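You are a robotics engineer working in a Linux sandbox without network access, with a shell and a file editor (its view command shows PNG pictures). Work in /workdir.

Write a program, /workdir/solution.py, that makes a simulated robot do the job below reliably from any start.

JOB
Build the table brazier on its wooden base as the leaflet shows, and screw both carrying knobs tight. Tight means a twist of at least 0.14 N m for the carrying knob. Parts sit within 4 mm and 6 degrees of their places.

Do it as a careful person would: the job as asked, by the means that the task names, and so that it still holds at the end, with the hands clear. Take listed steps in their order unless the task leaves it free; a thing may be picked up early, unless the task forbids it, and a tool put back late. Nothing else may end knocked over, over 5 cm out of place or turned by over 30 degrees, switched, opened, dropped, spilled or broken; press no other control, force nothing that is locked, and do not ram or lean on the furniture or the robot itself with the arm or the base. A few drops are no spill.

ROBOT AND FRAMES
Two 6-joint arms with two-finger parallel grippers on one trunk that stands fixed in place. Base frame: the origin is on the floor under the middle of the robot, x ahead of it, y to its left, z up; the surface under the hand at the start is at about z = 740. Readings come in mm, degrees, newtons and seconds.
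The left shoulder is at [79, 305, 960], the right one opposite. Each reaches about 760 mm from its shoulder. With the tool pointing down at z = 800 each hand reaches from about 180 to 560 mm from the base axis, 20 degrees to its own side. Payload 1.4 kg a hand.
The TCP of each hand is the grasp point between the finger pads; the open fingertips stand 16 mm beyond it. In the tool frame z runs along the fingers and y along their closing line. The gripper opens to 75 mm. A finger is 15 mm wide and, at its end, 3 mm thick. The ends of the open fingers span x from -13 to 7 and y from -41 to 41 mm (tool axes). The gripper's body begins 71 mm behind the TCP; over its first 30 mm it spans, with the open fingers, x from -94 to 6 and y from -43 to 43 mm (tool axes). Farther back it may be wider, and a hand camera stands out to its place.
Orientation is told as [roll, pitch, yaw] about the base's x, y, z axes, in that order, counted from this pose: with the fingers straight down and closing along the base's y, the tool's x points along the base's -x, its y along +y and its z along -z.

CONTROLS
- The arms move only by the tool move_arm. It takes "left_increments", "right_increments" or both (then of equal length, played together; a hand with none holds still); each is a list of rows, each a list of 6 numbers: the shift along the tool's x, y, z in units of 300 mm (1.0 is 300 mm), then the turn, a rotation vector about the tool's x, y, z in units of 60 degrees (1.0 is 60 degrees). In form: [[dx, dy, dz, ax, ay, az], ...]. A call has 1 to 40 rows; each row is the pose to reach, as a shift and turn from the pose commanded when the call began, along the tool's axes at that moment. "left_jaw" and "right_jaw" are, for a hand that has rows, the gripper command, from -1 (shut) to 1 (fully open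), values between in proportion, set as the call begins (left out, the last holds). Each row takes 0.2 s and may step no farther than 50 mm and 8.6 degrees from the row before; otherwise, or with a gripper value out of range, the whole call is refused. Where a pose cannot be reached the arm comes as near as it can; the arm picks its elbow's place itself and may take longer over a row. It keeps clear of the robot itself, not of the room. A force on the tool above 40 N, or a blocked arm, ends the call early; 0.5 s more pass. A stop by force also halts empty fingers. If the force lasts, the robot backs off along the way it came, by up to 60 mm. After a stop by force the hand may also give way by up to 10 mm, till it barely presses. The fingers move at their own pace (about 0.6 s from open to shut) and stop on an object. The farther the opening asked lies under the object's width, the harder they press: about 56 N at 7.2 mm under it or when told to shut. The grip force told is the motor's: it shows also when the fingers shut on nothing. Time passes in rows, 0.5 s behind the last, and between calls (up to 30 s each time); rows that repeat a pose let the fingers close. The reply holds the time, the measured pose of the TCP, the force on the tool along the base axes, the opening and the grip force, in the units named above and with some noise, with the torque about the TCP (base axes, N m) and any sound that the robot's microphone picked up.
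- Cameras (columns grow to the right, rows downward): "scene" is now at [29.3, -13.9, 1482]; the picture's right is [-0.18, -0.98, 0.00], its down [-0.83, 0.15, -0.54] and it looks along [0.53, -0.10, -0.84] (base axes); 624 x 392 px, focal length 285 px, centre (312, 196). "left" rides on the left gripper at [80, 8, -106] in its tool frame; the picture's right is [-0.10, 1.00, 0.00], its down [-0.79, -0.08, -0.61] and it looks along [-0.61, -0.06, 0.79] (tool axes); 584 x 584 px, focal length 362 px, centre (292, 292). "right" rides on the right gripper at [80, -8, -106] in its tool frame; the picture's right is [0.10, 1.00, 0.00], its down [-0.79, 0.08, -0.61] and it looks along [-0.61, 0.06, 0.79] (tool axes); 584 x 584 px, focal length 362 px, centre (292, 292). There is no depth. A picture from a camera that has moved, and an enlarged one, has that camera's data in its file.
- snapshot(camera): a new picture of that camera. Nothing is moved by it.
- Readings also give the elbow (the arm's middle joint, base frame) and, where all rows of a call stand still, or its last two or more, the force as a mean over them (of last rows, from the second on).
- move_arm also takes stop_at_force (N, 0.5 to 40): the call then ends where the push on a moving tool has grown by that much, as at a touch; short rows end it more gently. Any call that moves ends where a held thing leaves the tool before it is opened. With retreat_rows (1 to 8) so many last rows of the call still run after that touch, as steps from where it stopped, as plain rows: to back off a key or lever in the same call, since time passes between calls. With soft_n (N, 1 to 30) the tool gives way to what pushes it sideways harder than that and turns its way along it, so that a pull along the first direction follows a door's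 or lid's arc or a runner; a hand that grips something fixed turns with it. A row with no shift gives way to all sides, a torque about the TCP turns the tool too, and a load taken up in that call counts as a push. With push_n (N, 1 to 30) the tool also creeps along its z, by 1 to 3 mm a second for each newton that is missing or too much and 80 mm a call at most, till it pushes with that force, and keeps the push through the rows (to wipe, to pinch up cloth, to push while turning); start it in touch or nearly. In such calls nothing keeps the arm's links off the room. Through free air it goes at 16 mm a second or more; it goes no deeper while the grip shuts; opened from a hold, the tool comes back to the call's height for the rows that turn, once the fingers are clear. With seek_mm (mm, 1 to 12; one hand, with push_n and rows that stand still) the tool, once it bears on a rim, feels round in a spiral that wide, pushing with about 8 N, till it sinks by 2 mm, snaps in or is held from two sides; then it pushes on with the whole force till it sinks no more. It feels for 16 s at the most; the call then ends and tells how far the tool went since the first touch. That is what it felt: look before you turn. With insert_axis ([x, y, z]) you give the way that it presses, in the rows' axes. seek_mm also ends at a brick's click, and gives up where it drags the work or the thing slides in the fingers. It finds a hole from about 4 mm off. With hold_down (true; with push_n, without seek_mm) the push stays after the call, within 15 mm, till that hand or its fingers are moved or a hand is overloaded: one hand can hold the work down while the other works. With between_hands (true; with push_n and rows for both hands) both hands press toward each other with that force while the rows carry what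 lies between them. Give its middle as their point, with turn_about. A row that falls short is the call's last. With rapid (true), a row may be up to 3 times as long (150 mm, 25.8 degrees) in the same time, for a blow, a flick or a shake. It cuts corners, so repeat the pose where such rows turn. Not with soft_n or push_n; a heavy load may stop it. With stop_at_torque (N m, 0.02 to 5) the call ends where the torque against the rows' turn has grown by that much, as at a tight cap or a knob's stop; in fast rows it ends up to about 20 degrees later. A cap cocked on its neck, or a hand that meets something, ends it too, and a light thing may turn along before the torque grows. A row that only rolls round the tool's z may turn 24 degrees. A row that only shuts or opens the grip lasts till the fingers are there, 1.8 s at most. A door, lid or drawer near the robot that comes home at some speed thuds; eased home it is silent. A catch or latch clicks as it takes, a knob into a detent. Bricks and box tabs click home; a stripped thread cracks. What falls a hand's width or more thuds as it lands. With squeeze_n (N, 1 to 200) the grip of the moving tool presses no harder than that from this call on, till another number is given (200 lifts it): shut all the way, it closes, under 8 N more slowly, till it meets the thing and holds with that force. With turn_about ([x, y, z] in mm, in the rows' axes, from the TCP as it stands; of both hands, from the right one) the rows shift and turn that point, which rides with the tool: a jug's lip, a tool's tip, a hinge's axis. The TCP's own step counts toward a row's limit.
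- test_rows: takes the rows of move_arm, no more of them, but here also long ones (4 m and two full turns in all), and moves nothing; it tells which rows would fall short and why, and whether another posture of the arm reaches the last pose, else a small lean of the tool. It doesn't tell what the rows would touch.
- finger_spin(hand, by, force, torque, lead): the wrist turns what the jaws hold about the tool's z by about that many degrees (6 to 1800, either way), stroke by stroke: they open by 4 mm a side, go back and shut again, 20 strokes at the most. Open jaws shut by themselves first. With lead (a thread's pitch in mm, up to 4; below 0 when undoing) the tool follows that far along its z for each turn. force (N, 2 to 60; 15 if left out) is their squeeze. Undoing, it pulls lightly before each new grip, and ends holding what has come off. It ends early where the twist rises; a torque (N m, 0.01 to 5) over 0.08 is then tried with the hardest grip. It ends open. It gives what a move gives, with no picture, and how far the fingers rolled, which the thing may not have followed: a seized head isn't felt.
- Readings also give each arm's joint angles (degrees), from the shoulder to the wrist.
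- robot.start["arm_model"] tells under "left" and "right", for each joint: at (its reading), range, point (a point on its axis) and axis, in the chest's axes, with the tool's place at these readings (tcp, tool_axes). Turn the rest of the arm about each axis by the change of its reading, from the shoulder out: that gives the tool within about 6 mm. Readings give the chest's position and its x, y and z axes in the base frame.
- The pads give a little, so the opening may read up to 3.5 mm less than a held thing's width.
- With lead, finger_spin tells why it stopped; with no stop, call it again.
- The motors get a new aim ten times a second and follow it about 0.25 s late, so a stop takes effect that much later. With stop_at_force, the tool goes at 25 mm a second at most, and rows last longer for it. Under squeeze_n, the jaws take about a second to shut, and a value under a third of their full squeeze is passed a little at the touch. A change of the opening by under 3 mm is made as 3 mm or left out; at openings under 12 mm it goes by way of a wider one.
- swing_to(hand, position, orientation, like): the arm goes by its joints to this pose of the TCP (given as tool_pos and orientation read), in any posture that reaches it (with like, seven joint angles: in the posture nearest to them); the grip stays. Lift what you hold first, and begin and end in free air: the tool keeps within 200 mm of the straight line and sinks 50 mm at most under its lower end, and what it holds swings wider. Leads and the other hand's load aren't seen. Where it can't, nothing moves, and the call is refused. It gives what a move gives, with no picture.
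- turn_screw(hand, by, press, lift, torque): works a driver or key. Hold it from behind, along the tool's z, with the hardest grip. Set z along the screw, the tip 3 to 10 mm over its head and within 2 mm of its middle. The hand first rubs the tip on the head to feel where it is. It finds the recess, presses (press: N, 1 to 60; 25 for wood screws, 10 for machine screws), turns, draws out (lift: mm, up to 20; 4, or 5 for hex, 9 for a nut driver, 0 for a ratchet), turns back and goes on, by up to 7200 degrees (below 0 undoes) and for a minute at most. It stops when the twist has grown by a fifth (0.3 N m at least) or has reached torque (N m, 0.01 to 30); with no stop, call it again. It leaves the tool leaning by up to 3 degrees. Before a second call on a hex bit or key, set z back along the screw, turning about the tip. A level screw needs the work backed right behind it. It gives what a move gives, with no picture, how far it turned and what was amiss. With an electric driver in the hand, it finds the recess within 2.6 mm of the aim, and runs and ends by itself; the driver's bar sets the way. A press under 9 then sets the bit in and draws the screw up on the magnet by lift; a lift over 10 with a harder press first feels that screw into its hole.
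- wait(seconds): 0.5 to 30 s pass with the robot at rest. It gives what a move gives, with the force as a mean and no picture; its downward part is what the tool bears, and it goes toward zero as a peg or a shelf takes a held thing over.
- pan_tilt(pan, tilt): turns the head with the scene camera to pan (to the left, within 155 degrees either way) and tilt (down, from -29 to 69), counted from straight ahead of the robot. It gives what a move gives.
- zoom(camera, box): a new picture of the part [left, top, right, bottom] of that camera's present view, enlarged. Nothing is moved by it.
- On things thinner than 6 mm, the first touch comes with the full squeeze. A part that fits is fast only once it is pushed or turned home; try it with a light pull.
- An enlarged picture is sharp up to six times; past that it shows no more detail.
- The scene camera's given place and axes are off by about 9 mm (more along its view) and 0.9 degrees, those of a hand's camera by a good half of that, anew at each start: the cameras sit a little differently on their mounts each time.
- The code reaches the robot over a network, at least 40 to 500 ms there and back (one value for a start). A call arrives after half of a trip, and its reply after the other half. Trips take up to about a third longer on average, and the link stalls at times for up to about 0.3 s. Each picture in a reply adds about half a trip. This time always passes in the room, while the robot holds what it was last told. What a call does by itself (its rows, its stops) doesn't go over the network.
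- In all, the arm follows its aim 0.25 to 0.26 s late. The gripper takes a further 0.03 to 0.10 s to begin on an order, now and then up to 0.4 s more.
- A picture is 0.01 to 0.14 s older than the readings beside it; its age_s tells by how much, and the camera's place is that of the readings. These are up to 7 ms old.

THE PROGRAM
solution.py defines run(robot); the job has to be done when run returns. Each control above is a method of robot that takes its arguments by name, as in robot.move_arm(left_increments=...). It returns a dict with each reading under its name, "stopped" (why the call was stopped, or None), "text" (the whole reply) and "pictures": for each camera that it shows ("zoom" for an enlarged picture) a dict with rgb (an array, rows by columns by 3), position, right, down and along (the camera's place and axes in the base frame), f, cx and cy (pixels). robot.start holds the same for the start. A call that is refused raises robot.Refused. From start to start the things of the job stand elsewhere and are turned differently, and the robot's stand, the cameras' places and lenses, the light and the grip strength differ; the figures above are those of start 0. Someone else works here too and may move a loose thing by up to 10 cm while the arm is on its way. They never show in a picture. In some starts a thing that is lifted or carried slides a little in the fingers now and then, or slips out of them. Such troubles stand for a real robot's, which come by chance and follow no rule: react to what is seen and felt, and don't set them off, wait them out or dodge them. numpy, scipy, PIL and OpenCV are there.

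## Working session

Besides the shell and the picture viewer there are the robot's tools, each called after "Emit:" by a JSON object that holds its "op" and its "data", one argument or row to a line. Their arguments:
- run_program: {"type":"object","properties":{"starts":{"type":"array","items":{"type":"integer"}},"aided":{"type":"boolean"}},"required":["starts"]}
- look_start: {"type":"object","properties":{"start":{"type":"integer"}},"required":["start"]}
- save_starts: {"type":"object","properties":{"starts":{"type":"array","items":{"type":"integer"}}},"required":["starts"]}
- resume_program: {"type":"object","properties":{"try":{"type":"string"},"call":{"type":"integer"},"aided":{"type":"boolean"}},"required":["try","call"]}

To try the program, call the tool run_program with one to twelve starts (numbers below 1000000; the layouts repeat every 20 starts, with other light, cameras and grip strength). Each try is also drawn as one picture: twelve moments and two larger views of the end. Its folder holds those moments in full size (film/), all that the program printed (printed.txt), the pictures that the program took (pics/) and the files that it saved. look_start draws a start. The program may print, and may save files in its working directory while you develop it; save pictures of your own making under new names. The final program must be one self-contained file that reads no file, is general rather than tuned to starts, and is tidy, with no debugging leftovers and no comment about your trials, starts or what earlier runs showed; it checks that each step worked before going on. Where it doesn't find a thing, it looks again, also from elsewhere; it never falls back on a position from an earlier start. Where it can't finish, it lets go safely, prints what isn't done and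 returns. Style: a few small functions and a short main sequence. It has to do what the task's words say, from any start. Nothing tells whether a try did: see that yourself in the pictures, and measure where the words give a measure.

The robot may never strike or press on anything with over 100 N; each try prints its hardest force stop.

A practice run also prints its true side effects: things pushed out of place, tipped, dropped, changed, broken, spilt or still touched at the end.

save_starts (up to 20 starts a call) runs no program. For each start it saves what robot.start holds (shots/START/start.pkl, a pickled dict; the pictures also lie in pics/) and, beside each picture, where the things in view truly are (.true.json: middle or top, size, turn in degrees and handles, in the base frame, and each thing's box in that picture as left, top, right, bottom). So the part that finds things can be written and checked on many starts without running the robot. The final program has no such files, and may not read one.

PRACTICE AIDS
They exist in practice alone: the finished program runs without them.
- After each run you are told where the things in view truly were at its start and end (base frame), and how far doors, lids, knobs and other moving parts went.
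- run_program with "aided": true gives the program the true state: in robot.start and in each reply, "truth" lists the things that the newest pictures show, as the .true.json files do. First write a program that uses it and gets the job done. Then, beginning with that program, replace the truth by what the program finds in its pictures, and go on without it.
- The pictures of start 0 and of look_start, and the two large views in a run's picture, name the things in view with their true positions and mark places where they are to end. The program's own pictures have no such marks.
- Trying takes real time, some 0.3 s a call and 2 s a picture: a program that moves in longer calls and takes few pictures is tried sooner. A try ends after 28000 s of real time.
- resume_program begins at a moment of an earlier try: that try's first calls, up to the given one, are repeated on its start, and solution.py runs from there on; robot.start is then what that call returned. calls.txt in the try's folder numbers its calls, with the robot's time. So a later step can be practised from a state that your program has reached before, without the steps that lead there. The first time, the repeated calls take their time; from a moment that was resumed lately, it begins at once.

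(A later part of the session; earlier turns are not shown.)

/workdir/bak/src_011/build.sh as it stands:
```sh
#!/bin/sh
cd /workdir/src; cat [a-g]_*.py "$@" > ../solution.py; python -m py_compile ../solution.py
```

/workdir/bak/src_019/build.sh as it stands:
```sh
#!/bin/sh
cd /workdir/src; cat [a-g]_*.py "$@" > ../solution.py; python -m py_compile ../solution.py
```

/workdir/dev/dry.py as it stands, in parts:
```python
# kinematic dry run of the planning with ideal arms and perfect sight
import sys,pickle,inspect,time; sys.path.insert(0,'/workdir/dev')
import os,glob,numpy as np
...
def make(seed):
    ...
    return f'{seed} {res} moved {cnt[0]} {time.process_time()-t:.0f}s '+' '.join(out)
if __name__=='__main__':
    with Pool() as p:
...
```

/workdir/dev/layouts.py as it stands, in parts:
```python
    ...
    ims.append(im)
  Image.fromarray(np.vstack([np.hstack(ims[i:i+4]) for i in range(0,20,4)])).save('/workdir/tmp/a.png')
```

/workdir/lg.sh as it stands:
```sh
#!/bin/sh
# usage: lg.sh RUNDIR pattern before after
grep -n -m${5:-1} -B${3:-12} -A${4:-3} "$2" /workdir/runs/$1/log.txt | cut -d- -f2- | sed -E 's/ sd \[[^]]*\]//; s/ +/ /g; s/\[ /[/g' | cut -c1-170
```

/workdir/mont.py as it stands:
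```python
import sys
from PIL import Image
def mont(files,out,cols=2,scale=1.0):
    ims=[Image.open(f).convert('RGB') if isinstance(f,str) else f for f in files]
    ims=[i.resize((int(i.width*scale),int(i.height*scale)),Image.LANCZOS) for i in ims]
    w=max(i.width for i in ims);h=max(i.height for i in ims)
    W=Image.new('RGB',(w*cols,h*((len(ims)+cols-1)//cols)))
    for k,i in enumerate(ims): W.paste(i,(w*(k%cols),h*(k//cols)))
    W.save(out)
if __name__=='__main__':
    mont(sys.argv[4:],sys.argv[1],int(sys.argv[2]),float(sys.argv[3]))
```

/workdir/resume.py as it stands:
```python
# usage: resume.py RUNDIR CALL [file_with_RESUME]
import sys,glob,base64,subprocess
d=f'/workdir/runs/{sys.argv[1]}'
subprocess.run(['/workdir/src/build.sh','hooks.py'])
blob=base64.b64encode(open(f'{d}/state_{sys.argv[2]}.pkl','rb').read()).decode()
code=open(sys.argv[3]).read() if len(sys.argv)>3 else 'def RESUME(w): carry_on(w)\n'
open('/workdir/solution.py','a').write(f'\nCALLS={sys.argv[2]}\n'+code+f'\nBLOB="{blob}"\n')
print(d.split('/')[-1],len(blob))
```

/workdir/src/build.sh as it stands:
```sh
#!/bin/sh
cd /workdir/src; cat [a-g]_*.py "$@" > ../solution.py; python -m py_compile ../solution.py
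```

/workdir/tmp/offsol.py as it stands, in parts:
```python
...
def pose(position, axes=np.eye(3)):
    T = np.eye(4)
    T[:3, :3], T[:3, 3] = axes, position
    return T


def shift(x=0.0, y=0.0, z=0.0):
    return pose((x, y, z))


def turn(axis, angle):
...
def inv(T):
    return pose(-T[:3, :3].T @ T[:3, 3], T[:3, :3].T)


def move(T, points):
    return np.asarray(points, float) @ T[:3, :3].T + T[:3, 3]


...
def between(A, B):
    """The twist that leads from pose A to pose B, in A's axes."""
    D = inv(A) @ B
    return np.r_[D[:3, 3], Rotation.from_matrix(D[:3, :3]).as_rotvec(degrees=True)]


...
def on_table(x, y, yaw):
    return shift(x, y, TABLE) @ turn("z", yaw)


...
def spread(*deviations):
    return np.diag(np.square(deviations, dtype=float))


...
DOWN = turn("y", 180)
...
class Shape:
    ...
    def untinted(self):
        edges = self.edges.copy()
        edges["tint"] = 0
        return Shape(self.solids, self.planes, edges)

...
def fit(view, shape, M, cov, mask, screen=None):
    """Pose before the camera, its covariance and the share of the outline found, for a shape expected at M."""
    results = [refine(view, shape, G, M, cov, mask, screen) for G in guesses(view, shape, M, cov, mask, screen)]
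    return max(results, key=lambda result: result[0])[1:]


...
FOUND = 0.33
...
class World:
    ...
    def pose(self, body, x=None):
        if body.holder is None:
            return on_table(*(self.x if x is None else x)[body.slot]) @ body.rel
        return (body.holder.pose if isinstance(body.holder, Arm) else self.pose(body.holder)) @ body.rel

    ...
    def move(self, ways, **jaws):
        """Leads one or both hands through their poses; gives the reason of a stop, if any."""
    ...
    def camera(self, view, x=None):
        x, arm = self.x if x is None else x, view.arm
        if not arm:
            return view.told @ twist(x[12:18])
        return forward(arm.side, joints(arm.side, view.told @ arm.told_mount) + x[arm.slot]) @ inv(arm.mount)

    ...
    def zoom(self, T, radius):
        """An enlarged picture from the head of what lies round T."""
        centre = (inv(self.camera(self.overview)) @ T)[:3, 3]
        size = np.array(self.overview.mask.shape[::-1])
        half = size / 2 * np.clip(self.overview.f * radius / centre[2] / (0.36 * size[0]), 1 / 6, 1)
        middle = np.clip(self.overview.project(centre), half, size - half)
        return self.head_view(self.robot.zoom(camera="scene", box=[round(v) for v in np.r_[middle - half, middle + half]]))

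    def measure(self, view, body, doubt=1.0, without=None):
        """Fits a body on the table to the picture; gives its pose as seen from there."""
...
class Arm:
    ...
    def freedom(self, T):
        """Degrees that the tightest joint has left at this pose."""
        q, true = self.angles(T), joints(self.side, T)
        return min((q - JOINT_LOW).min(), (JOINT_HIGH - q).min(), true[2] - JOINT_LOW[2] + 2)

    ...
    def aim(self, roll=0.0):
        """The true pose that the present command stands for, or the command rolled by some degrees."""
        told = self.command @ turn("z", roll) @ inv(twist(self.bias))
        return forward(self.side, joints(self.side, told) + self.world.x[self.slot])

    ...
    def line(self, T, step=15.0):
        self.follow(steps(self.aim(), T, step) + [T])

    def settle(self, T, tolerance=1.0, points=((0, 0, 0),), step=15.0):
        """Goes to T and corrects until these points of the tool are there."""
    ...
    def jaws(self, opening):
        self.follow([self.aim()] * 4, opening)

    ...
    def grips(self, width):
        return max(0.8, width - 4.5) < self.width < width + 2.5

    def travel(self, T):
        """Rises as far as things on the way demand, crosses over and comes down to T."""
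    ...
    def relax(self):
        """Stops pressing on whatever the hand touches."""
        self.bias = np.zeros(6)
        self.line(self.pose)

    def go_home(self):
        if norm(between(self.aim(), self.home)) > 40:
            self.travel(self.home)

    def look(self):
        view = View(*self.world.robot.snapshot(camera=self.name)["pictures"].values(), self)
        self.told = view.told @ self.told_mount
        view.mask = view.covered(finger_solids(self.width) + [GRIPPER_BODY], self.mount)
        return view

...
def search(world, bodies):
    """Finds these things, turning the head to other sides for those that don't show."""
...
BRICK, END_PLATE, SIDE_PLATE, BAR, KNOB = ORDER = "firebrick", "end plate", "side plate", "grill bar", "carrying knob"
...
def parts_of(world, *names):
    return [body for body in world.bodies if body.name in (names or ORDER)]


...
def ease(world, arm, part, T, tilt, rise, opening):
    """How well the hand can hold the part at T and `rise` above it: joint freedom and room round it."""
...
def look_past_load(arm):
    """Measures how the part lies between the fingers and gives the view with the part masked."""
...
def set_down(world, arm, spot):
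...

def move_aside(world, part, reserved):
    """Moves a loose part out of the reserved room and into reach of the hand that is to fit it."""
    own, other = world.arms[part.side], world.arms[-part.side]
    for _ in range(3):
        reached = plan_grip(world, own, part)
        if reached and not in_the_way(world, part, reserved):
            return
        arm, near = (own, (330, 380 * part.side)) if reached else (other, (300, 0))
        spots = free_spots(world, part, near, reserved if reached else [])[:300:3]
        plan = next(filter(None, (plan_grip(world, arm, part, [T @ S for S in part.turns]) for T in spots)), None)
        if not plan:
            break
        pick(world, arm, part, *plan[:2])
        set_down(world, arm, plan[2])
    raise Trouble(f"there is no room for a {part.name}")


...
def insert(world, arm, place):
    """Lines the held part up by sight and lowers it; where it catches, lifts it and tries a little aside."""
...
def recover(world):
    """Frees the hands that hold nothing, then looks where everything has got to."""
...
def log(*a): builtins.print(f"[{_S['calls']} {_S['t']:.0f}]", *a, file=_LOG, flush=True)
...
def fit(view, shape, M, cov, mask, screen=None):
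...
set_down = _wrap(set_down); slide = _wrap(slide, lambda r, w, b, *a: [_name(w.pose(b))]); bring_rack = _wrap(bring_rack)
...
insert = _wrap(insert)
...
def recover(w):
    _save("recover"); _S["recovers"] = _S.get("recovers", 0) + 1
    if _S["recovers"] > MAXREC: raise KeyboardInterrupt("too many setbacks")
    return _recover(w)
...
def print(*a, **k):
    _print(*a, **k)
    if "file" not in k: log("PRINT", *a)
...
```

```bash
cd /workdir; cat > tmp/r1.py <<'EOF'
def snap(w, tag, T, r=120):
    v = w.zoom(T, r); Image.fromarray(v.rgb).save(tag + ".jpg")
def RESUME(w):
    recover(w)
    knob = min(parts_of(w, KNOB), key=lambda k: abs(w.pose(k)[1, 3] + 51))
    INV = shift(z=37) @ turn("x", 180)
    knob.rel = INV
    w.measure(w.zoom(w.pose(knob), 48), knob, 4)
    g, r = w.arms[-1], w.arms[1]
    grasp = shift(z=-2)
    T0 = on_table(*w.pose(knob)[:2, 3], 20) @ shift(z=37) @ DOWN
    S = inv(w.pose(knob)) @ T0
    g.jaws(75); g.travel(T0 @ shift(z=-67))
    T = w.measure(g.look(), knob, 6) @ S
    g.line(T @ shift(z=-32))
    T = w.measure(g.look(), knob) @ S
    g.jaws(44); g.settle(T @ shift(z=-24), 1.6); g.settle(T @ grasp, 1.3, step=8); g.jaws(0)
    log("width", g.width)
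    knob.holder, knob.rel = g, inv(grasp)
    g.line(shift(z=40) @ g.aim())
    K = shift(320, 0, 1020) @ turn("x", -90) @ turn("z", 100)
    g.travel(K @ grasp); g.settle(K @ grasp, 2)
    Image.fromarray(g.look().rgb).save("g1.jpg")
    R = K @ turn("z", 90) @ knob.grasp(0)
    r.jaws(60)
    r.travel(R @ shift(z=-45)); log("r at", between(R, r.pose), _S["reply"]["text"][-600:])
    for back in (30, 12):
        view = r.look(); cam = w.camera(view)
        M, _, share = fit(view, knob.shape.untinted(), inv(cam) @ K, spread(5, 5, 5, 3, 3, .1), view.mask)
        if share > FOUND: K = cam @ M
        R = K @ turn("z", 90) @ knob.grasp(0)
        r.settle(R @ shift(z=-back), 1.5); log(_S["reply"]["text"][-300:])
    r.settle(R, 1.3, step=8); log(_S["reply"]["text"][-900:])
    Image.fromarray(r.look().rgb).save("g2.jpg"); snap(w, "g3", K)
    r.jaws(0); log("width", r.width, g.width)
    if not r.grips(32): return
    g.jaws(40); g.line(g.aim() @ shift(z=-35)); knob.holder, knob.rel = r, inv(knob.grasp(0))
    g.go_home()
    look_past_load(r)
    spot = on_table(330, 100, 0)
    spot = max((spot @ S for S in knob.turns), key=lambda T: r.freedom(T @ inv(knob.rel)))
    set_down(w, r, spot)
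    # lay it on its side
    T = w.pose(knob); T = on_table(T[0, 3], T[1, 3], -30)
    gr = shift(z=28) @ DOWN @ turn("y", 35)
    r.jaws(54); r.travel(shift(z=30) @ T @ gr); r.settle(T @ gr, 1.3, step=8); r.jaws(0); log("width", r.width)
    r.line(shift(z=40) @ r.aim())
    L = on_table(340, 100, -30) @ shift(z=17.5) @ DOWN @ turn("y", -42)
    r.line(shift(z=40) @ L); r.settle(shift(z=6) @ L, 1.5); r.line(shift(z=-2) @ L, 3); log(between(L, r.pose))
    Image.fromarray(r.look().rgb).save("g4.jpg")
    r.relax(); r.jaws(42)
    for k in range(3): Image.fromarray(r.look().rgb).save(f"h{k}.jpg"); w.robot.wait(seconds=2)
    r.line(shift(z=40) @ r.aim())
    w.robot.wait(seconds=20); Image.fromarray(r.look().rgb).save("h3.jpg")
EOF
python resume.py 019_start41 93 tmp/r1.py
```

```text
019_start41 166156
```

Emit:
{"op": "resume_program", "data": {
  "try": "019_start41",
  "call": 93
}}

```text
start 41: the program ran to its end; ended at 321 s after 65 calls; force stops 1, the hardest at 50 N; side effects: none; picture: runs/020_start41/film.png
truly, at the start (base frame, mm): brazier base middle [509.0, -9.0, 763.0], turned -82.0 degrees; firebrick middle [372.0, 427.0, 751.0], turned -2.0 degrees; firebrick middle [268.0, 80.0, 751.0], turned -87.0 degrees; firebrick middle [282.0, -238.0, 751.0], turned -174.0 degrees; firebrick middle [326.0, -401.0, 751.0], turned 58.0 degrees; notched end plate middle [511.0, 388.0, 792.0], turned -122.0 degrees; side plate middle [589.0, 340.0, 781.0], turned -122.0 degrees; notched end plate middle [550.0, 364.0, 792.0], turned -122.0 degrees; side plate middle [628.0, 315.0, 781.0], turned -122.0 degrees; grill bar middle [446.0, -364.0, 767.0], turned -96.0 degrees; grill bar middle [486.0, -368.0, 767.0], turned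 -96.0 degrees; grill bar middle [525.0, -373.0, 767.0], turned -96.0 degrees; grill bar middle [565.0, -377.0, 767.0], turned -96.0 degrees; grill bar middle [605.0, -382.0, 767.0], turned -96.0 degrees; grill bar middle [645.0, -386.0, 767.0], turned -96.0 degrees; carrying knob middle [411.0, 224.0, 758.0], turned -101.0 degrees
truly, at the end (base frame, mm): brazier base middle [511.0, -10.0, 763.0], turned -83.0 degrees; firebrick middle [372.0, 427.0, 751.0], turned -2.0 degrees; firebrick middle [347.0, 328.0, 751.0], turned 0.0 degrees; firebrick middle [282.0, -238.0, 751.0], turned -174.0 degrees; firebrick middle [326.0, -401.0, 751.0], turned 58.0 degrees; notched end plate middle [511.0, 388.0, 792.0], turned -122.0 degrees; side plate middle [589.0, 340.0, 781.0], turned -122.0 degrees; notched end plate middle [550.0, 364.0, 792.0], turned -122.0 degrees; side plate middle [628.0, 315.0, 781.0], turned -122.0 degrees; grill bar middle [446.0, -364.0, 767.0], turned -96.0 degrees; grill bar middle [486.0, -368.0, 767.0], turned -96.0 degrees; grill bar middle [525.0, -373.0, 767.0], turned -96.0 degrees; grill bar middle [565.0, -377.0, 767.0], turned -96.0 degrees; grill bar middle [605.0, -382.0, 767.0], turned -96.0 degrees; grill bar middle [645.0, -386.0, 767.0], turned -96.0 degrees; carrying knob middle [277.0, 417.0, 758.0], turned -102.0 degrees
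Traceback (most recent call last):
  File "solution.py", line 670, in line
    self.follow(steps(self.aim(), T, step) + [T])
    ~~~~~~~~~~~^^^^^^^^^^^^^^^^^^^^^^^^^^^^^^^^^^
  File "solution.py", line 1519, in _fo
    _follow(self, poses, opening)
    ~~~~~~~^^^^^^^^^^^^^^^^^^^^^^
  File "solution.py", line 667, in follow
    raise Trouble(f"the {self.name} arm stopped: {stopped}")
<run_path>.Trouble: the left arm stopped: stopped in row 5 (left hand): the force on the tool passed its limit at 50 N (the readings are from after the stop); the commanded pose is now the measured one
```

```bash
cd /workdir; d=runs/020_start41; grep -v "^  File\|^    [a-z~]" $d/log.txt | tail -n +28 | sed -E 's/ sd \[[^]]*\]//; s/ +/ /g' | cut -c1-200 | grep -vE "^(right_|left_(w|g|e)|chest|head)" | head -60; ls $d | tr '\n' ' '; python mont.py tmp/m.png 4 0.7 $d/g1.jpg $(ls $d/f0*.jpg | tail -2) $d/g2.jpg $d/g3.jpg $d/g4.jpg $d/h0.jpg $d/h3.jpg
```

```text
[110 210] find carrying knob 
[111 210] fit 9 n=2 share 0.55 w 226 d [29.2 10.2 -0.1 0. -0. 0. ] 0.3s
[111 210] -> find True [325. -51. 740. 0.]
[112 210] fit 10 n=2 share 0.65 w 226 d [ 6.4 1.2 -0.1 0. -0. -0.3] 0.3s
[115 227] fit 11 n=2 share 0.66 w 223 d [ 5. -0.7 -0.9 0. -0.2 0.1] 0.3s
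[117 230] fit 12 n=2 share 0.66 w 224 d [ 1.5 1. -1.3 0. -0.3 0.1] 0.4s
[119 233] settle 1 err [-0.4 1. -2.1 -0. -0.3 -0.1] bias [0. 0. 0. 0. 0. 0.] q [38. 42. 75. 65. -1. 18.]
[121 236] settle 2 err [ 0.1 0.2 -0.8 -0. -0.3 -0.1] bias [ 0.6 -0.1 1.4 0. 0.2 0. ] q [38. 44. 76. 62. -1. 18.]
[122 237] width 20.4
[127 251] settle 2 err [-0.2 0.7 0.6 -0.1 -0. -0.2] bias [-0.3 0.6 -0.1 -0.2 -0.1 -0.3] q [ 25. 4. 125. -36. -65. 8.]
[131 267] r at [ 1.1 -0.3 -46.8 0. 0.3 -0.1] les: [13.3, -7.3, 0.0, 160.3, -64.4, 11.9, -79.7]
left joints allow a turn about the tool's z of: [40.0, -200.0]
[132 267] fit 13 n=2 share 0.59 w 133 d [-7.2 6.5 4.9 -0.6 1. -0. ] 0.3s
[134 269] settle 2 err [-0.5 1.4 0.7 -0.2 -0.3 0.5] bias [-0.6 0.9 1.3 -0.2 -0. 0.2] q [-17. -9. 148. -54. 74. 76.]
[134 269] _force: 57.0
left joints allow a turn about the tool's z of: [40.0, -190.0]
[135 269] fit 14 n=2 share 0.60 w 132 d [-0.9 -0.7 0.4 0.2 0.5 0. ] 0.3s
[137 272] settle 2 err [-0.4 -0.1 0.7 0. -0.2 0. ] bias [ 0.6 0.9 1.7 -0.2 0.1 0.1] q [-21. -6. 146. -56. 70. 76.]
[137 272] _force: 57.1
left joints allow a turn about the tool's z of: [40.0, -190.0]
[138 274] settle 1 err [-0.3 1. 0.2 -0.1 -0.2 0.3] bias [ 0.6 0.9 1.7 -0.2 0.1 0.1] q [-24. -5. 145. -55. 67. 76.]
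[138 274] time_s: 273.5
left_tool_pos: [312.3, 39.0, 1036.3]
left_orientation: [92.2, -8.7, 178.4]
left_joint angles: [23.8, -5.1, 0.0, 158.9, -69.5, 22.7, -76.0]
left joints allow a turn about the tool's z of: [40.0, -190.0]
[141 276] width 30.4 20.4
[146 291] fit 15 n=2 share 0.54 w 91 d [-0.5 0. -0.7 -0. 0.9 0. ] 0.3s
[146 291] set_down left [ 330. 100. 740. -105.]
[149 302] fit 16 n=2 share 0.66 w 91 d [-0.2 -0. 0. 0. 0.5 -0. ] 0.3s
[150 304] settle 1 err [ 0.7 1. -0.7 -0.4 0.2 -0. ] bias [ 0.6 0.9 1.7 -0.2 0.1 0.1] q [-42. 31. 98. 49. 3. 62.]
[155 310] fit 17 n=2 share 0.64 w 231 d [ 0. -0.3 1. 0.1 -0.1 0. ] 0.3s
[158 321] STOP stopped in row 5 (left hand): the force on the tool passed its limit at 50 N (the readings are from after the stop); the commanded pose is now the measured one
[158 321] Traceback (most recent call last):
 ~~~~~~^^^^^^^^^^^^^^^^^^^^^^^^^^^
 ~~~~~~~~^^^^^^^^^^^^^^^^^^^^^
 ~~~~~~~^^^^^^^^^^^^^^^^^^^^^^^^^^^^^^^^^^
 _follow(self, poses, opening)
<run_path>.Trouble: the left arm stopped: stopped in row 5 (left hand): the force on the tool passed its limit at 50 N (the readings are from after the stop); the commanded pose is now the measured on

[158 321] cpu 9.353350085
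calls.txt f001.jpg f002.jpg f003.jpg f004.jpg f005.jpg f006.jpg f007.jpg f008.jpg f009.jpg f010.jpg f011.jpg f012.jpg f013.jpg f014.jpg f015.jpg f016.jpg f017.jpg film film.png g1.jpg g2.jpg g3.jpg log.txt pics printed.txt solution.py state_93.pkl Traceback (most recent call last):
  File "/workdir/mont.py", line 11, in <module>
    mont(sys.argv[4:],sys.argv[1],int(sys.argv[2]),float(sys.argv[3]))
    ~~~~^^^^^^^^^^^^^^^^^^^^^^^^^^^^^^^^^^^^^^^^^^^^^^^^^^^^^^^^^^^^^^
  File "/workdir/mont.py", line 4, in mont
    ims=[Image.open(f).convert('RGB') if isinstance(f,str) else f for f in files]
         ~~~~~~~~~~^^^
    fp = builtins.open(filename, "rb")
FileNotFoundError: [Errno 2] No such file or directory: 'runs/020_start41/g4.jpg'
```

```bash
cd /workdir; cat > dev/shares.py <<'EOF'
import re,glob,sys,numpy as np
from collections import defaultdict
D=defaultdict(list)
for d in sorted(f for r in sys.argv[1:] for f in glob.glob(f'/workdir/runs/{int(r):03d}_start*')):
    ctx='';name=''
    for l in open(d+'/log.txt'):
        if m:=re.search(r'\] (find|pick \w+|set_down|insert|slide|tighten|crooked_bars|calibrate|  -> lower) ?([a-z ]*)',l):
            ctx=m.group(1).strip().split()[-1 if 'lower' in m.group(1) else 0]
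            if ctx in('find','pick','slide','tighten'): name=m.group(2).strip()
        if m:=re.search(r'fit (\d+) n=(\d+) share (\S+) w (\d+)',l):
            n=int(m.group(2)); kind='part' if n in(1,2,11) else 'holder'
            D[(ctx,name if ctx not in('crooked_bars','calibrate') else '',kind)].append((float(m.group(3)),d[-2:]+'/'+m.group(1)))
for k,v in sorted(D.items()):
    v.sort(); print(k,len(v),'med',v[len(v)//2][0],' '.join(f'{a}({b})' for a,b in v[:4]))
EOF
python dev/shares.py 19; cat tmp/dry.log | sed -E 's/\(SLIDE, [a-z ]+, [12], [^)]*\)[^)]*\)//; s/\(stroke, 2.\)//' | sed -E 's/\(SLIDE, plate rack, 1, [^)]*\)//g' | awk 'NF>5' | cut -c1-260
```

```text
('', '', 'holder') 96 med 0.58 0.39(48/1) 0.43(40/3) 0.43(42/1) 0.43(51/1)
('calibrate', '', 'holder') 96 med 0.65 0.59(47/24) 0.61(41/21) 0.61(42/25) 0.61(45/20)
('calibrate', '', 'part') 22 med 0.72 0.1(50/27) 0.7(41/27) 0.7(49/28) 0.71(41/28)
('crooked_bars', '', 'holder') 14 med 0.61 0.55(50/212) 0.57(43/226) 0.58(48/189) 0.59(43/180)
('crooked_bars', '', 'part') 77 med 0.65 0.45(50/208) 0.46(43/229) 0.48(48/216) 0.49(50/262)
('find', 'bar rack', 'holder') 43 med 0.63 0.14(42/11) 0.5(42/12) 0.5(42/35) 0.5(42/52)
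('find', 'base', 'holder') 42 med 0.64 0.58(49/177) 0.58(49/186) 0.58(49/195) 0.58(49/204)
('find', 'carrying knob', 'holder') 26 med 0.59 0.54(49/211) 0.56(46/188) 0.56(49/202) 0.57(44/191)
('find', 'carrying knob', 'part') 133 med 0.64 0.02(42/57) 0.04(49/17) 0.2(41/17) 0.29(43/16)
('find', 'firebrick', 'part') 102 med 0.74 0.05(47/58) 0.17(50/32) 0.36(42/38) 0.65(47/59)
('find', 'plate rack', 'holder') 42 med 0.67 0.55(47/102) 0.56(47/90) 0.56(47/96) 0.56(49/10)
('insert', 'base', 'holder') 135 med 0.58 0.45(43/147) 0.46(43/137) 0.47(43/207) 0.47(49/74)
('insert', 'base', 'part') 135 med 0.74 0.41(43/206) 0.46(48/224) 0.58(48/222) 0.61(43/204)
('insert', 'carrying knob', 'holder') 44 med 0.55 0.43(42/181) 0.45(42/183) 0.45(43/219) 0.47(42/173)
('insert', 'carrying knob', 'part') 44 med 0.74 0.4(43/218) 0.45(50/243) 0.46(48/236) 0.5(50/241)
('insert', 'plate rack', 'holder') 78 med 0.55 0.46(49/160) 0.47(49/130) 0.47(50/232) 0.48(49/128)
('insert', 'plate rack', 'part') 78 med 0.73 0.43(45/193) 0.43(50/231) 0.56(49/117) 0.56(50/129)
('lower', 'base', 'holder') 153 med 0.61 0.47(43/158) 0.48(43/208) 0.48(48/172) 0.49(43/128)
('lower', 'base', 'part') 202 med 0.7 0.16(47/54) 0.41(44/123) 0.46(44/115) 0.46(48/121)
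('lower', 'carrying knob', 'holder') 58 med 0.59 0.45(42/204) 0.45(43/220) 0.47(42/174) 0.49(42/194)
('lower', 'carrying knob', 'part') 68 med 0.68 0.42(42/165) 0.42(50/251) 0.43(42/141) 0.43(50/247)
('lower', 'plate rack', 'holder') 117 med 0.59 0.46(50/133) 0.47(49/161) 0.48(49/131) 0.49(45/104)
('lower', 'plate rack', 'part') 117 med 0.67 0.4(49/122) 0.41(46/129) 0.42(45/111) 0.44(46/107)
('set_down', 'carrying knob', 'part') 111 med 0.67 0.01(42/32) 0.02(42/49) 0.32(41/35) 0.42(48/37)
('slide', 'base', 'holder') 40 med 0.61 0.54(42/63) 0.54(45/40) 0.56(51/44) 0.58(42/61)
('slide', 'base', 'part') 20 med 0.73 0.67(45/42) 0.68(45/43) 0.71(42/65) 0.71(43/44)
('slide', 'plate rack', 'holder') 28 med 0.61 0.44(47/100) 0.46(47/106) 0.51(47/94) 0.55(45/92)
('slide', 'plate rack', 'part') 10 med 0.59 0.42(50/126) 0.44(50/128) 0.48(44/129) 0.52(49/106)
('tighten', 'carrying knob', 'holder') 16 med 0.56 0.51(43/212) 0.52(45/199) 0.52(48/242) 0.52(50/237)
('tighten', 'carrying knob', 'part') 24 med 0.65 0.46(43/223) 0.56(43/225) 0.58(48/231) 0.58(50/258)
23 FAIL there is no room for a firebrick moved 0 2s 
25 ok moved 3 8s   (in, gri, 0) 
26 ok moved 2 8s  (pk, end, -32, 4, 0)  (in, gri, 0) 
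27 ok moved 5 10s  (SLIDE, plate rack, 2, [-50.0, 40.0], [10], 1) (SLIDE, plate rack, 2, [50.0, -40.0], [10], 0)
29 ok moved 3 9s  (pk, sid, 16, 1, 0) (in, sid, -2)  (in, gri, 0) 
33 ok moved 3 9s   (in, gri, 0) 
34 ok moved 4 10s   (in, gri, 0) 
37 ok moved 4 9s   (in, gri, 0) 
38 ok moved 3 9s  (in, gri, 0)
39 ok moved 4 10s  (pk, end, -32, 14, 0)  
40 ok moved 5 10s  (pk, end, -32, 46, 0)   
45 ok moved 4 10s   (in, gri, 0) 
46 ok moved 4 10s  (pk, end, -32, 12, 0)  (in, gri, 0) 
47 ok moved 6 11s  (SLIDE, plate rack, 2, [-40.0, 60.0], [10], 1) (in, gri, 0) (SLIDE, plate rack, 2, [40.0, -60.0], [10], 0)
49 FAIL there is no room for a firebrick moved 0 1s 
53 ok moved 2 8s   (in, gri, 0) 
54 ok moved 4 9s   (in, gri, 0) 
55 FAIL there is no room for a firebrick moved 0 1s 
57 ok moved 4 9s   (in, gri, 0) 
59 ok moved 5 10s  (pk, end, -32, 5, 0)  
60 FAIL there is no room for a firebrick moved 5 5s 
65 ok moved 3 8s   (in, gri, 0) 
66 ok moved 3 9s   (in, gri, 0) 
67 ok moved 3 9s  (SLIDE, plate rack, 2, [-50.0, 40.0], [10], 1) (in, gri, 0) (SLIDE, plate rack, 2, [50.0, -40.0], [10], 0)
69 ok moved 3 9s   (in, gri, 0) 
73 ok moved 2 8s   (in, gri, 0) 
74 ok moved 4 10s  (SLIDE, plate rack, 2, [-90.0, 20.0], [10], 2) (in, gri, 0) (SLIDE, plate rack, 2, [90.0, -20.0], [10], 0)
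77 ok moved 4 8s  (in, sid, -2)  (in, gri, 0) 
```

```bash
cd /workdir; cat > tmp/q.py <<'EOF'
import sys; sys.path.insert(0,'/workdir/dev')
from dry import *
from PIL import Image
def draw(w,tag):
    im=np.full((330,640,3),255,np.uint8); k=0.5; P=lambda p:(int(320-p[1]*k),int(400-p[0]*k))
    cv2.line(im,P((w.table[0],-700)),P((w.table[0],700)),(0,0,255),1)
    for b in w.bodies:
        pts=move(w.pose(b),np.array([(1,1,0),(1,-1,0),(-1,-1,0),(-1,1,0)])*b.half)
        cv2.polylines(im,[np.array([P(p) for p in pts])],True,(255,0,0) if b is tag[1] else (0,0,0),1)
    cv2.putText(im,str(tag[0]),(5,20),0,.7,(0,0,255),2); return im
if __name__=='__main__':
  ims=[]; ma=g['move_aside']; last=[0]
  def m(w,p,r): last[0]=p; return ma(w,p,r)
  g['move_aside']=m
  for s in map(int,sys.argv[1:]):
    w=make(s)
    try: g['build'](w)
    except Trouble as e:
        p=last[0]; print(s,e,p.side,[[round(ease(w,a,p,w.pose(p)@S,t,24,75)) for S in p.turns[:2] for t in (-24,0,16)] for a in w.arms.values()])
    ims.append(draw(w,(s,last[0])))
  ims+=ims[:len(ims)%2]
  Image.fromarray(np.vstack([np.hstack(ims[i:i+2]) for i in range(0,len(ims),2)])).save('/workdir/tmp/a.png')
EOF
cp tmp/q.py dev/dryshow.py; python dev/dryshow.py 23 49 55 60; python mont.py tmp/m.png 1 .8 runs/019_start48/f037.jpg;  python mont.py tmp/m.png 2 1 tmp/a.png tmp/m.png
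```

```text
23 there is no room for a firebrick 1 [[-5, -6, -8, -61, -60, -59], [-5, -6, -8, -8, -6, -5]]
49 there is no room for a firebrick 1 [[-27, -16, -10, -5, -5, -6], [-49, -46, -45, -23, -23, -23]]
55 there is no room for a firebrick 1 [[-5, -5, -3, -35, -22, -14], [-23, -23, -23, -24, -23, -14]]
60 there is no room for a firebrick -1 [[-33, -27, -26, -23, -23, -23], [-6, -6, -6, -6, -6, -6]]
```

View /workdir/tmp/m.png

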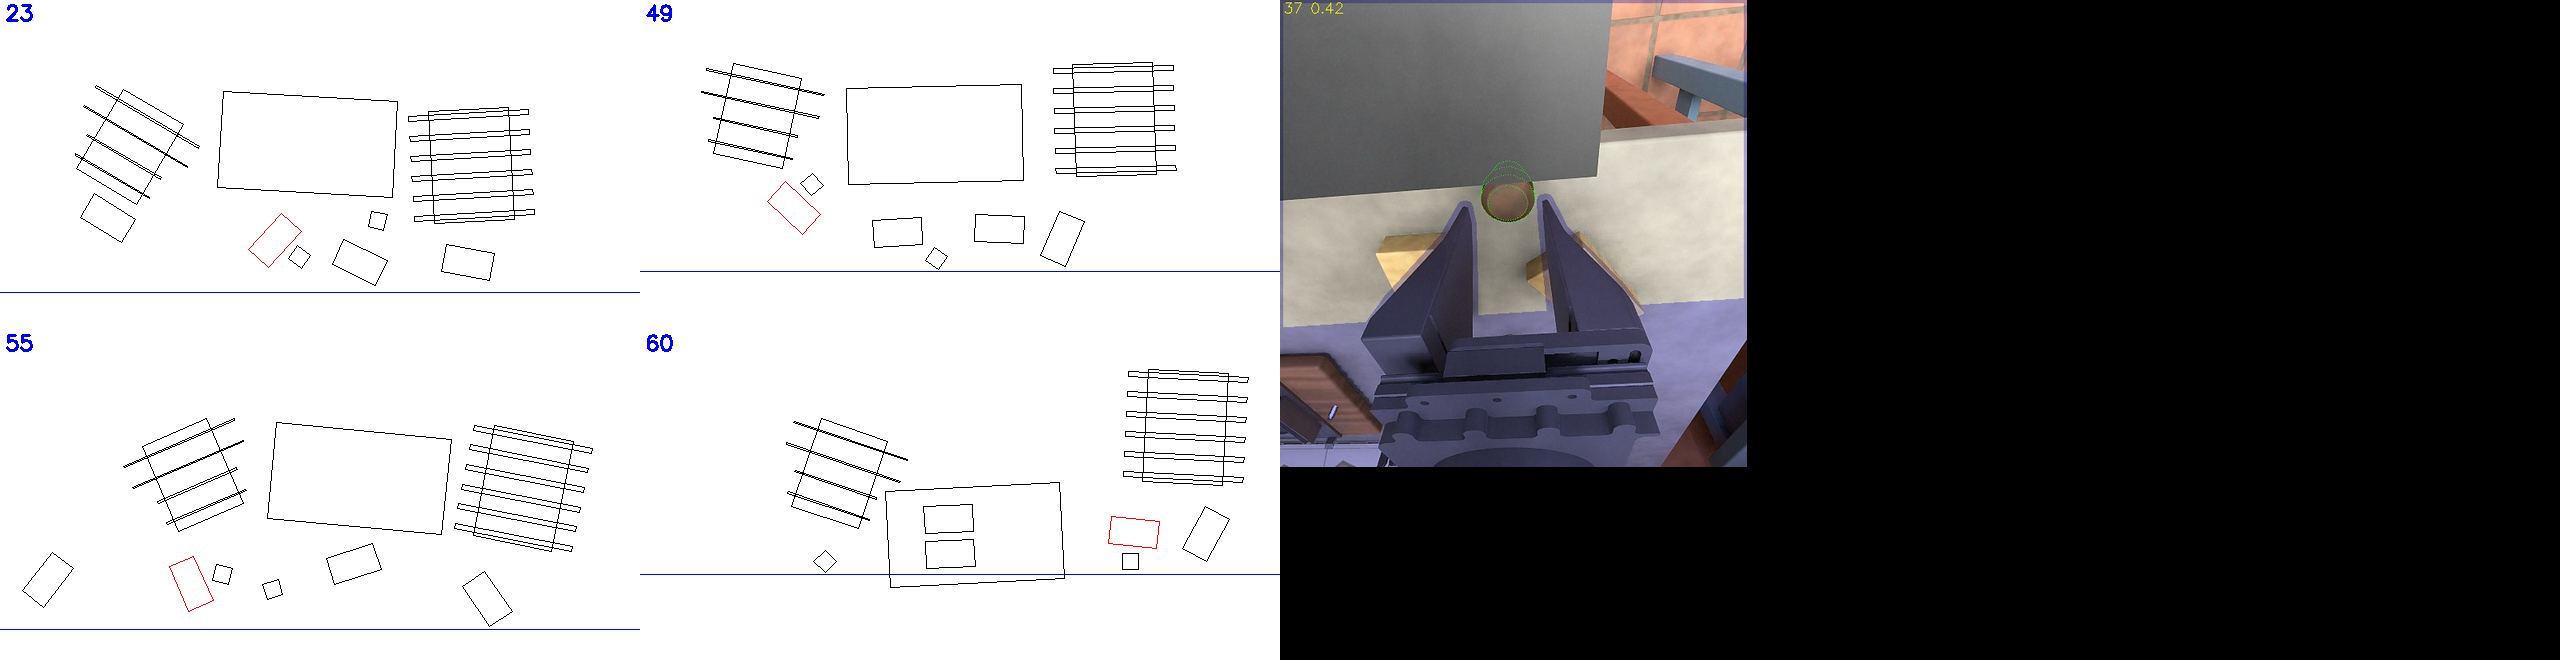

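```bash
cd /workdir; ./lg.sh 019_start50 "STOP" 9 22 | grep -v "find \(base\|plate\|bar\)"; ./lg.sh 019_start47 "TROUBLE" 6 0; ./lg.sh 019_start42 "TROUBLE" 3 0
```

```text
[261 441] mount firebrick
[261 441] pick right firebrick 0 [0. 0. 0. -0.]
[265 456] fit 78 n=1 share 0.70 w 219 d [-0.4 -1.8 -2.3 0.1 0.3 0.4] 0.3s
[267 458] fit 79 n=1 share 0.67 w 221 d [0.5 0.8 -1.8 0.1 0.7 -0.1] 0.3s
[269 461] settle 1 err [-0.1 -0.5 -1.5 0.4 -0.2 0.1] bias [0. 0. 0. 0. 0. 0.] q [-12. 18. 118. 41. 0. -104.]
[271 464] settle 2 err [-0.1 0.4 0.3 0.1 0.1 0.1] bias [0. 0.9 1.8 -0.3 0.2 -0.1] q [-12. 22. 120. 35. 0. -104.]
[274 468] settle 2 err [-0.8 1.6 1.9 -0.5 -0.1 -0. ] bias [1. -2.6 -3.2 0.4 0.3 0. ] q [-12. 17. 118. 43. 0. -104.]
[274 468] -> pick 53.5 [-0.1 0. -23.6 0. 0. 0. ]
[274 468] insert right [51. 35. 24. 180.]
208:[275 470] STOP stopped in row 3 (right hand): the held thing left the tool; the commanded pose is now the measured one
[275 470] TROUBLE in insert the right arm stopped: stopped in row 3 (right hand): the held thing left the tool; the commanded pose is now the measured one
[275 470] TROUBLE in mount the right arm stopped: stopped in row 3 (right hand): the held thing left the tool; the commanded pose is now the measured one
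[275 470] PRINT Setback: the right arm stopped: stopped in row 3 (right hand): the held thing left the tool; the commanded pose is now the measured one
[275 470] CHECKPOINT recover 275
[275 470] recover 
[282 483] survey 
[285 484] fit 80 n=20 share 0.62 w 2519 d [0.1 -0.2 0.3 -0.1 -0.1 0. ] 0.7s
[285 484] -> find True [383. 30. 740. -89.]
[286 484] fit 81 n=61 share 0.65 w 1796 d [-0. 0. -0.1 0. -0.1 0. ] 0.7s
[286 484] -> find True [566. 391. 740. -82.]
[287 484] fit 82 n=9 share 0.63 w 1430 d [0. 0.1 -0.7 0.2 0.1 -0. ] 0.5s
[287 484] -> find True [500. -324. 740. -86.]
[287 484] find firebrick 
[288 484] fit 83 n=1 share 0.74 w 251 d [-7. 15.3 -0.4 -0. -0. 0.3] 0.3s
[288 484] -> find True [330. -402. 740. 91.]
[288 484] find firebrick 
[289 484] fit 84 n=1 share 0.75 w 246 d [0. 0. -0.1 0. -0. -0. ] 0.3s
[289 484] -> find True [290. -257. 740. -94.]
[289 484] find carrying knob 
[197 376] fit 53 n=1 share 0.70 w 190 d [-0.4 0.1 0.3 -0. -0. 0.2] 0.2s
[197 376] -> mount [-0.4 0.1 0.3 -0. -0. 0.2]
[197 376] CHECKPOINT firebrick 197
[197 376] mount firebrick
[197 376] pick left firebrick 0 [0. 0. 0. -0.]
[200 385] fit 54 n=1 share 0.16 w 221 d [8.6 14.9 0.1 0.1 -0.1 0.5] 0.3s
132:[200 385] TROUBLE in pick the firebrick is not where it was expected
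[68 156] pick right firebrick 0 [0. 0. 0. 180.]
[72 170] fit 31 n=1 share 0.70 w 219 d [-2.6 1.3 0.6 -0. 0. 0.5] 0.3s
[74 173] fit 32 n=1 share 0.01 w 220 d [0. 0.2 0.1 0. -0. -0. ] 0.3s
67:[74 173] TROUBLE in pick the firebrick is not where it was expected
```

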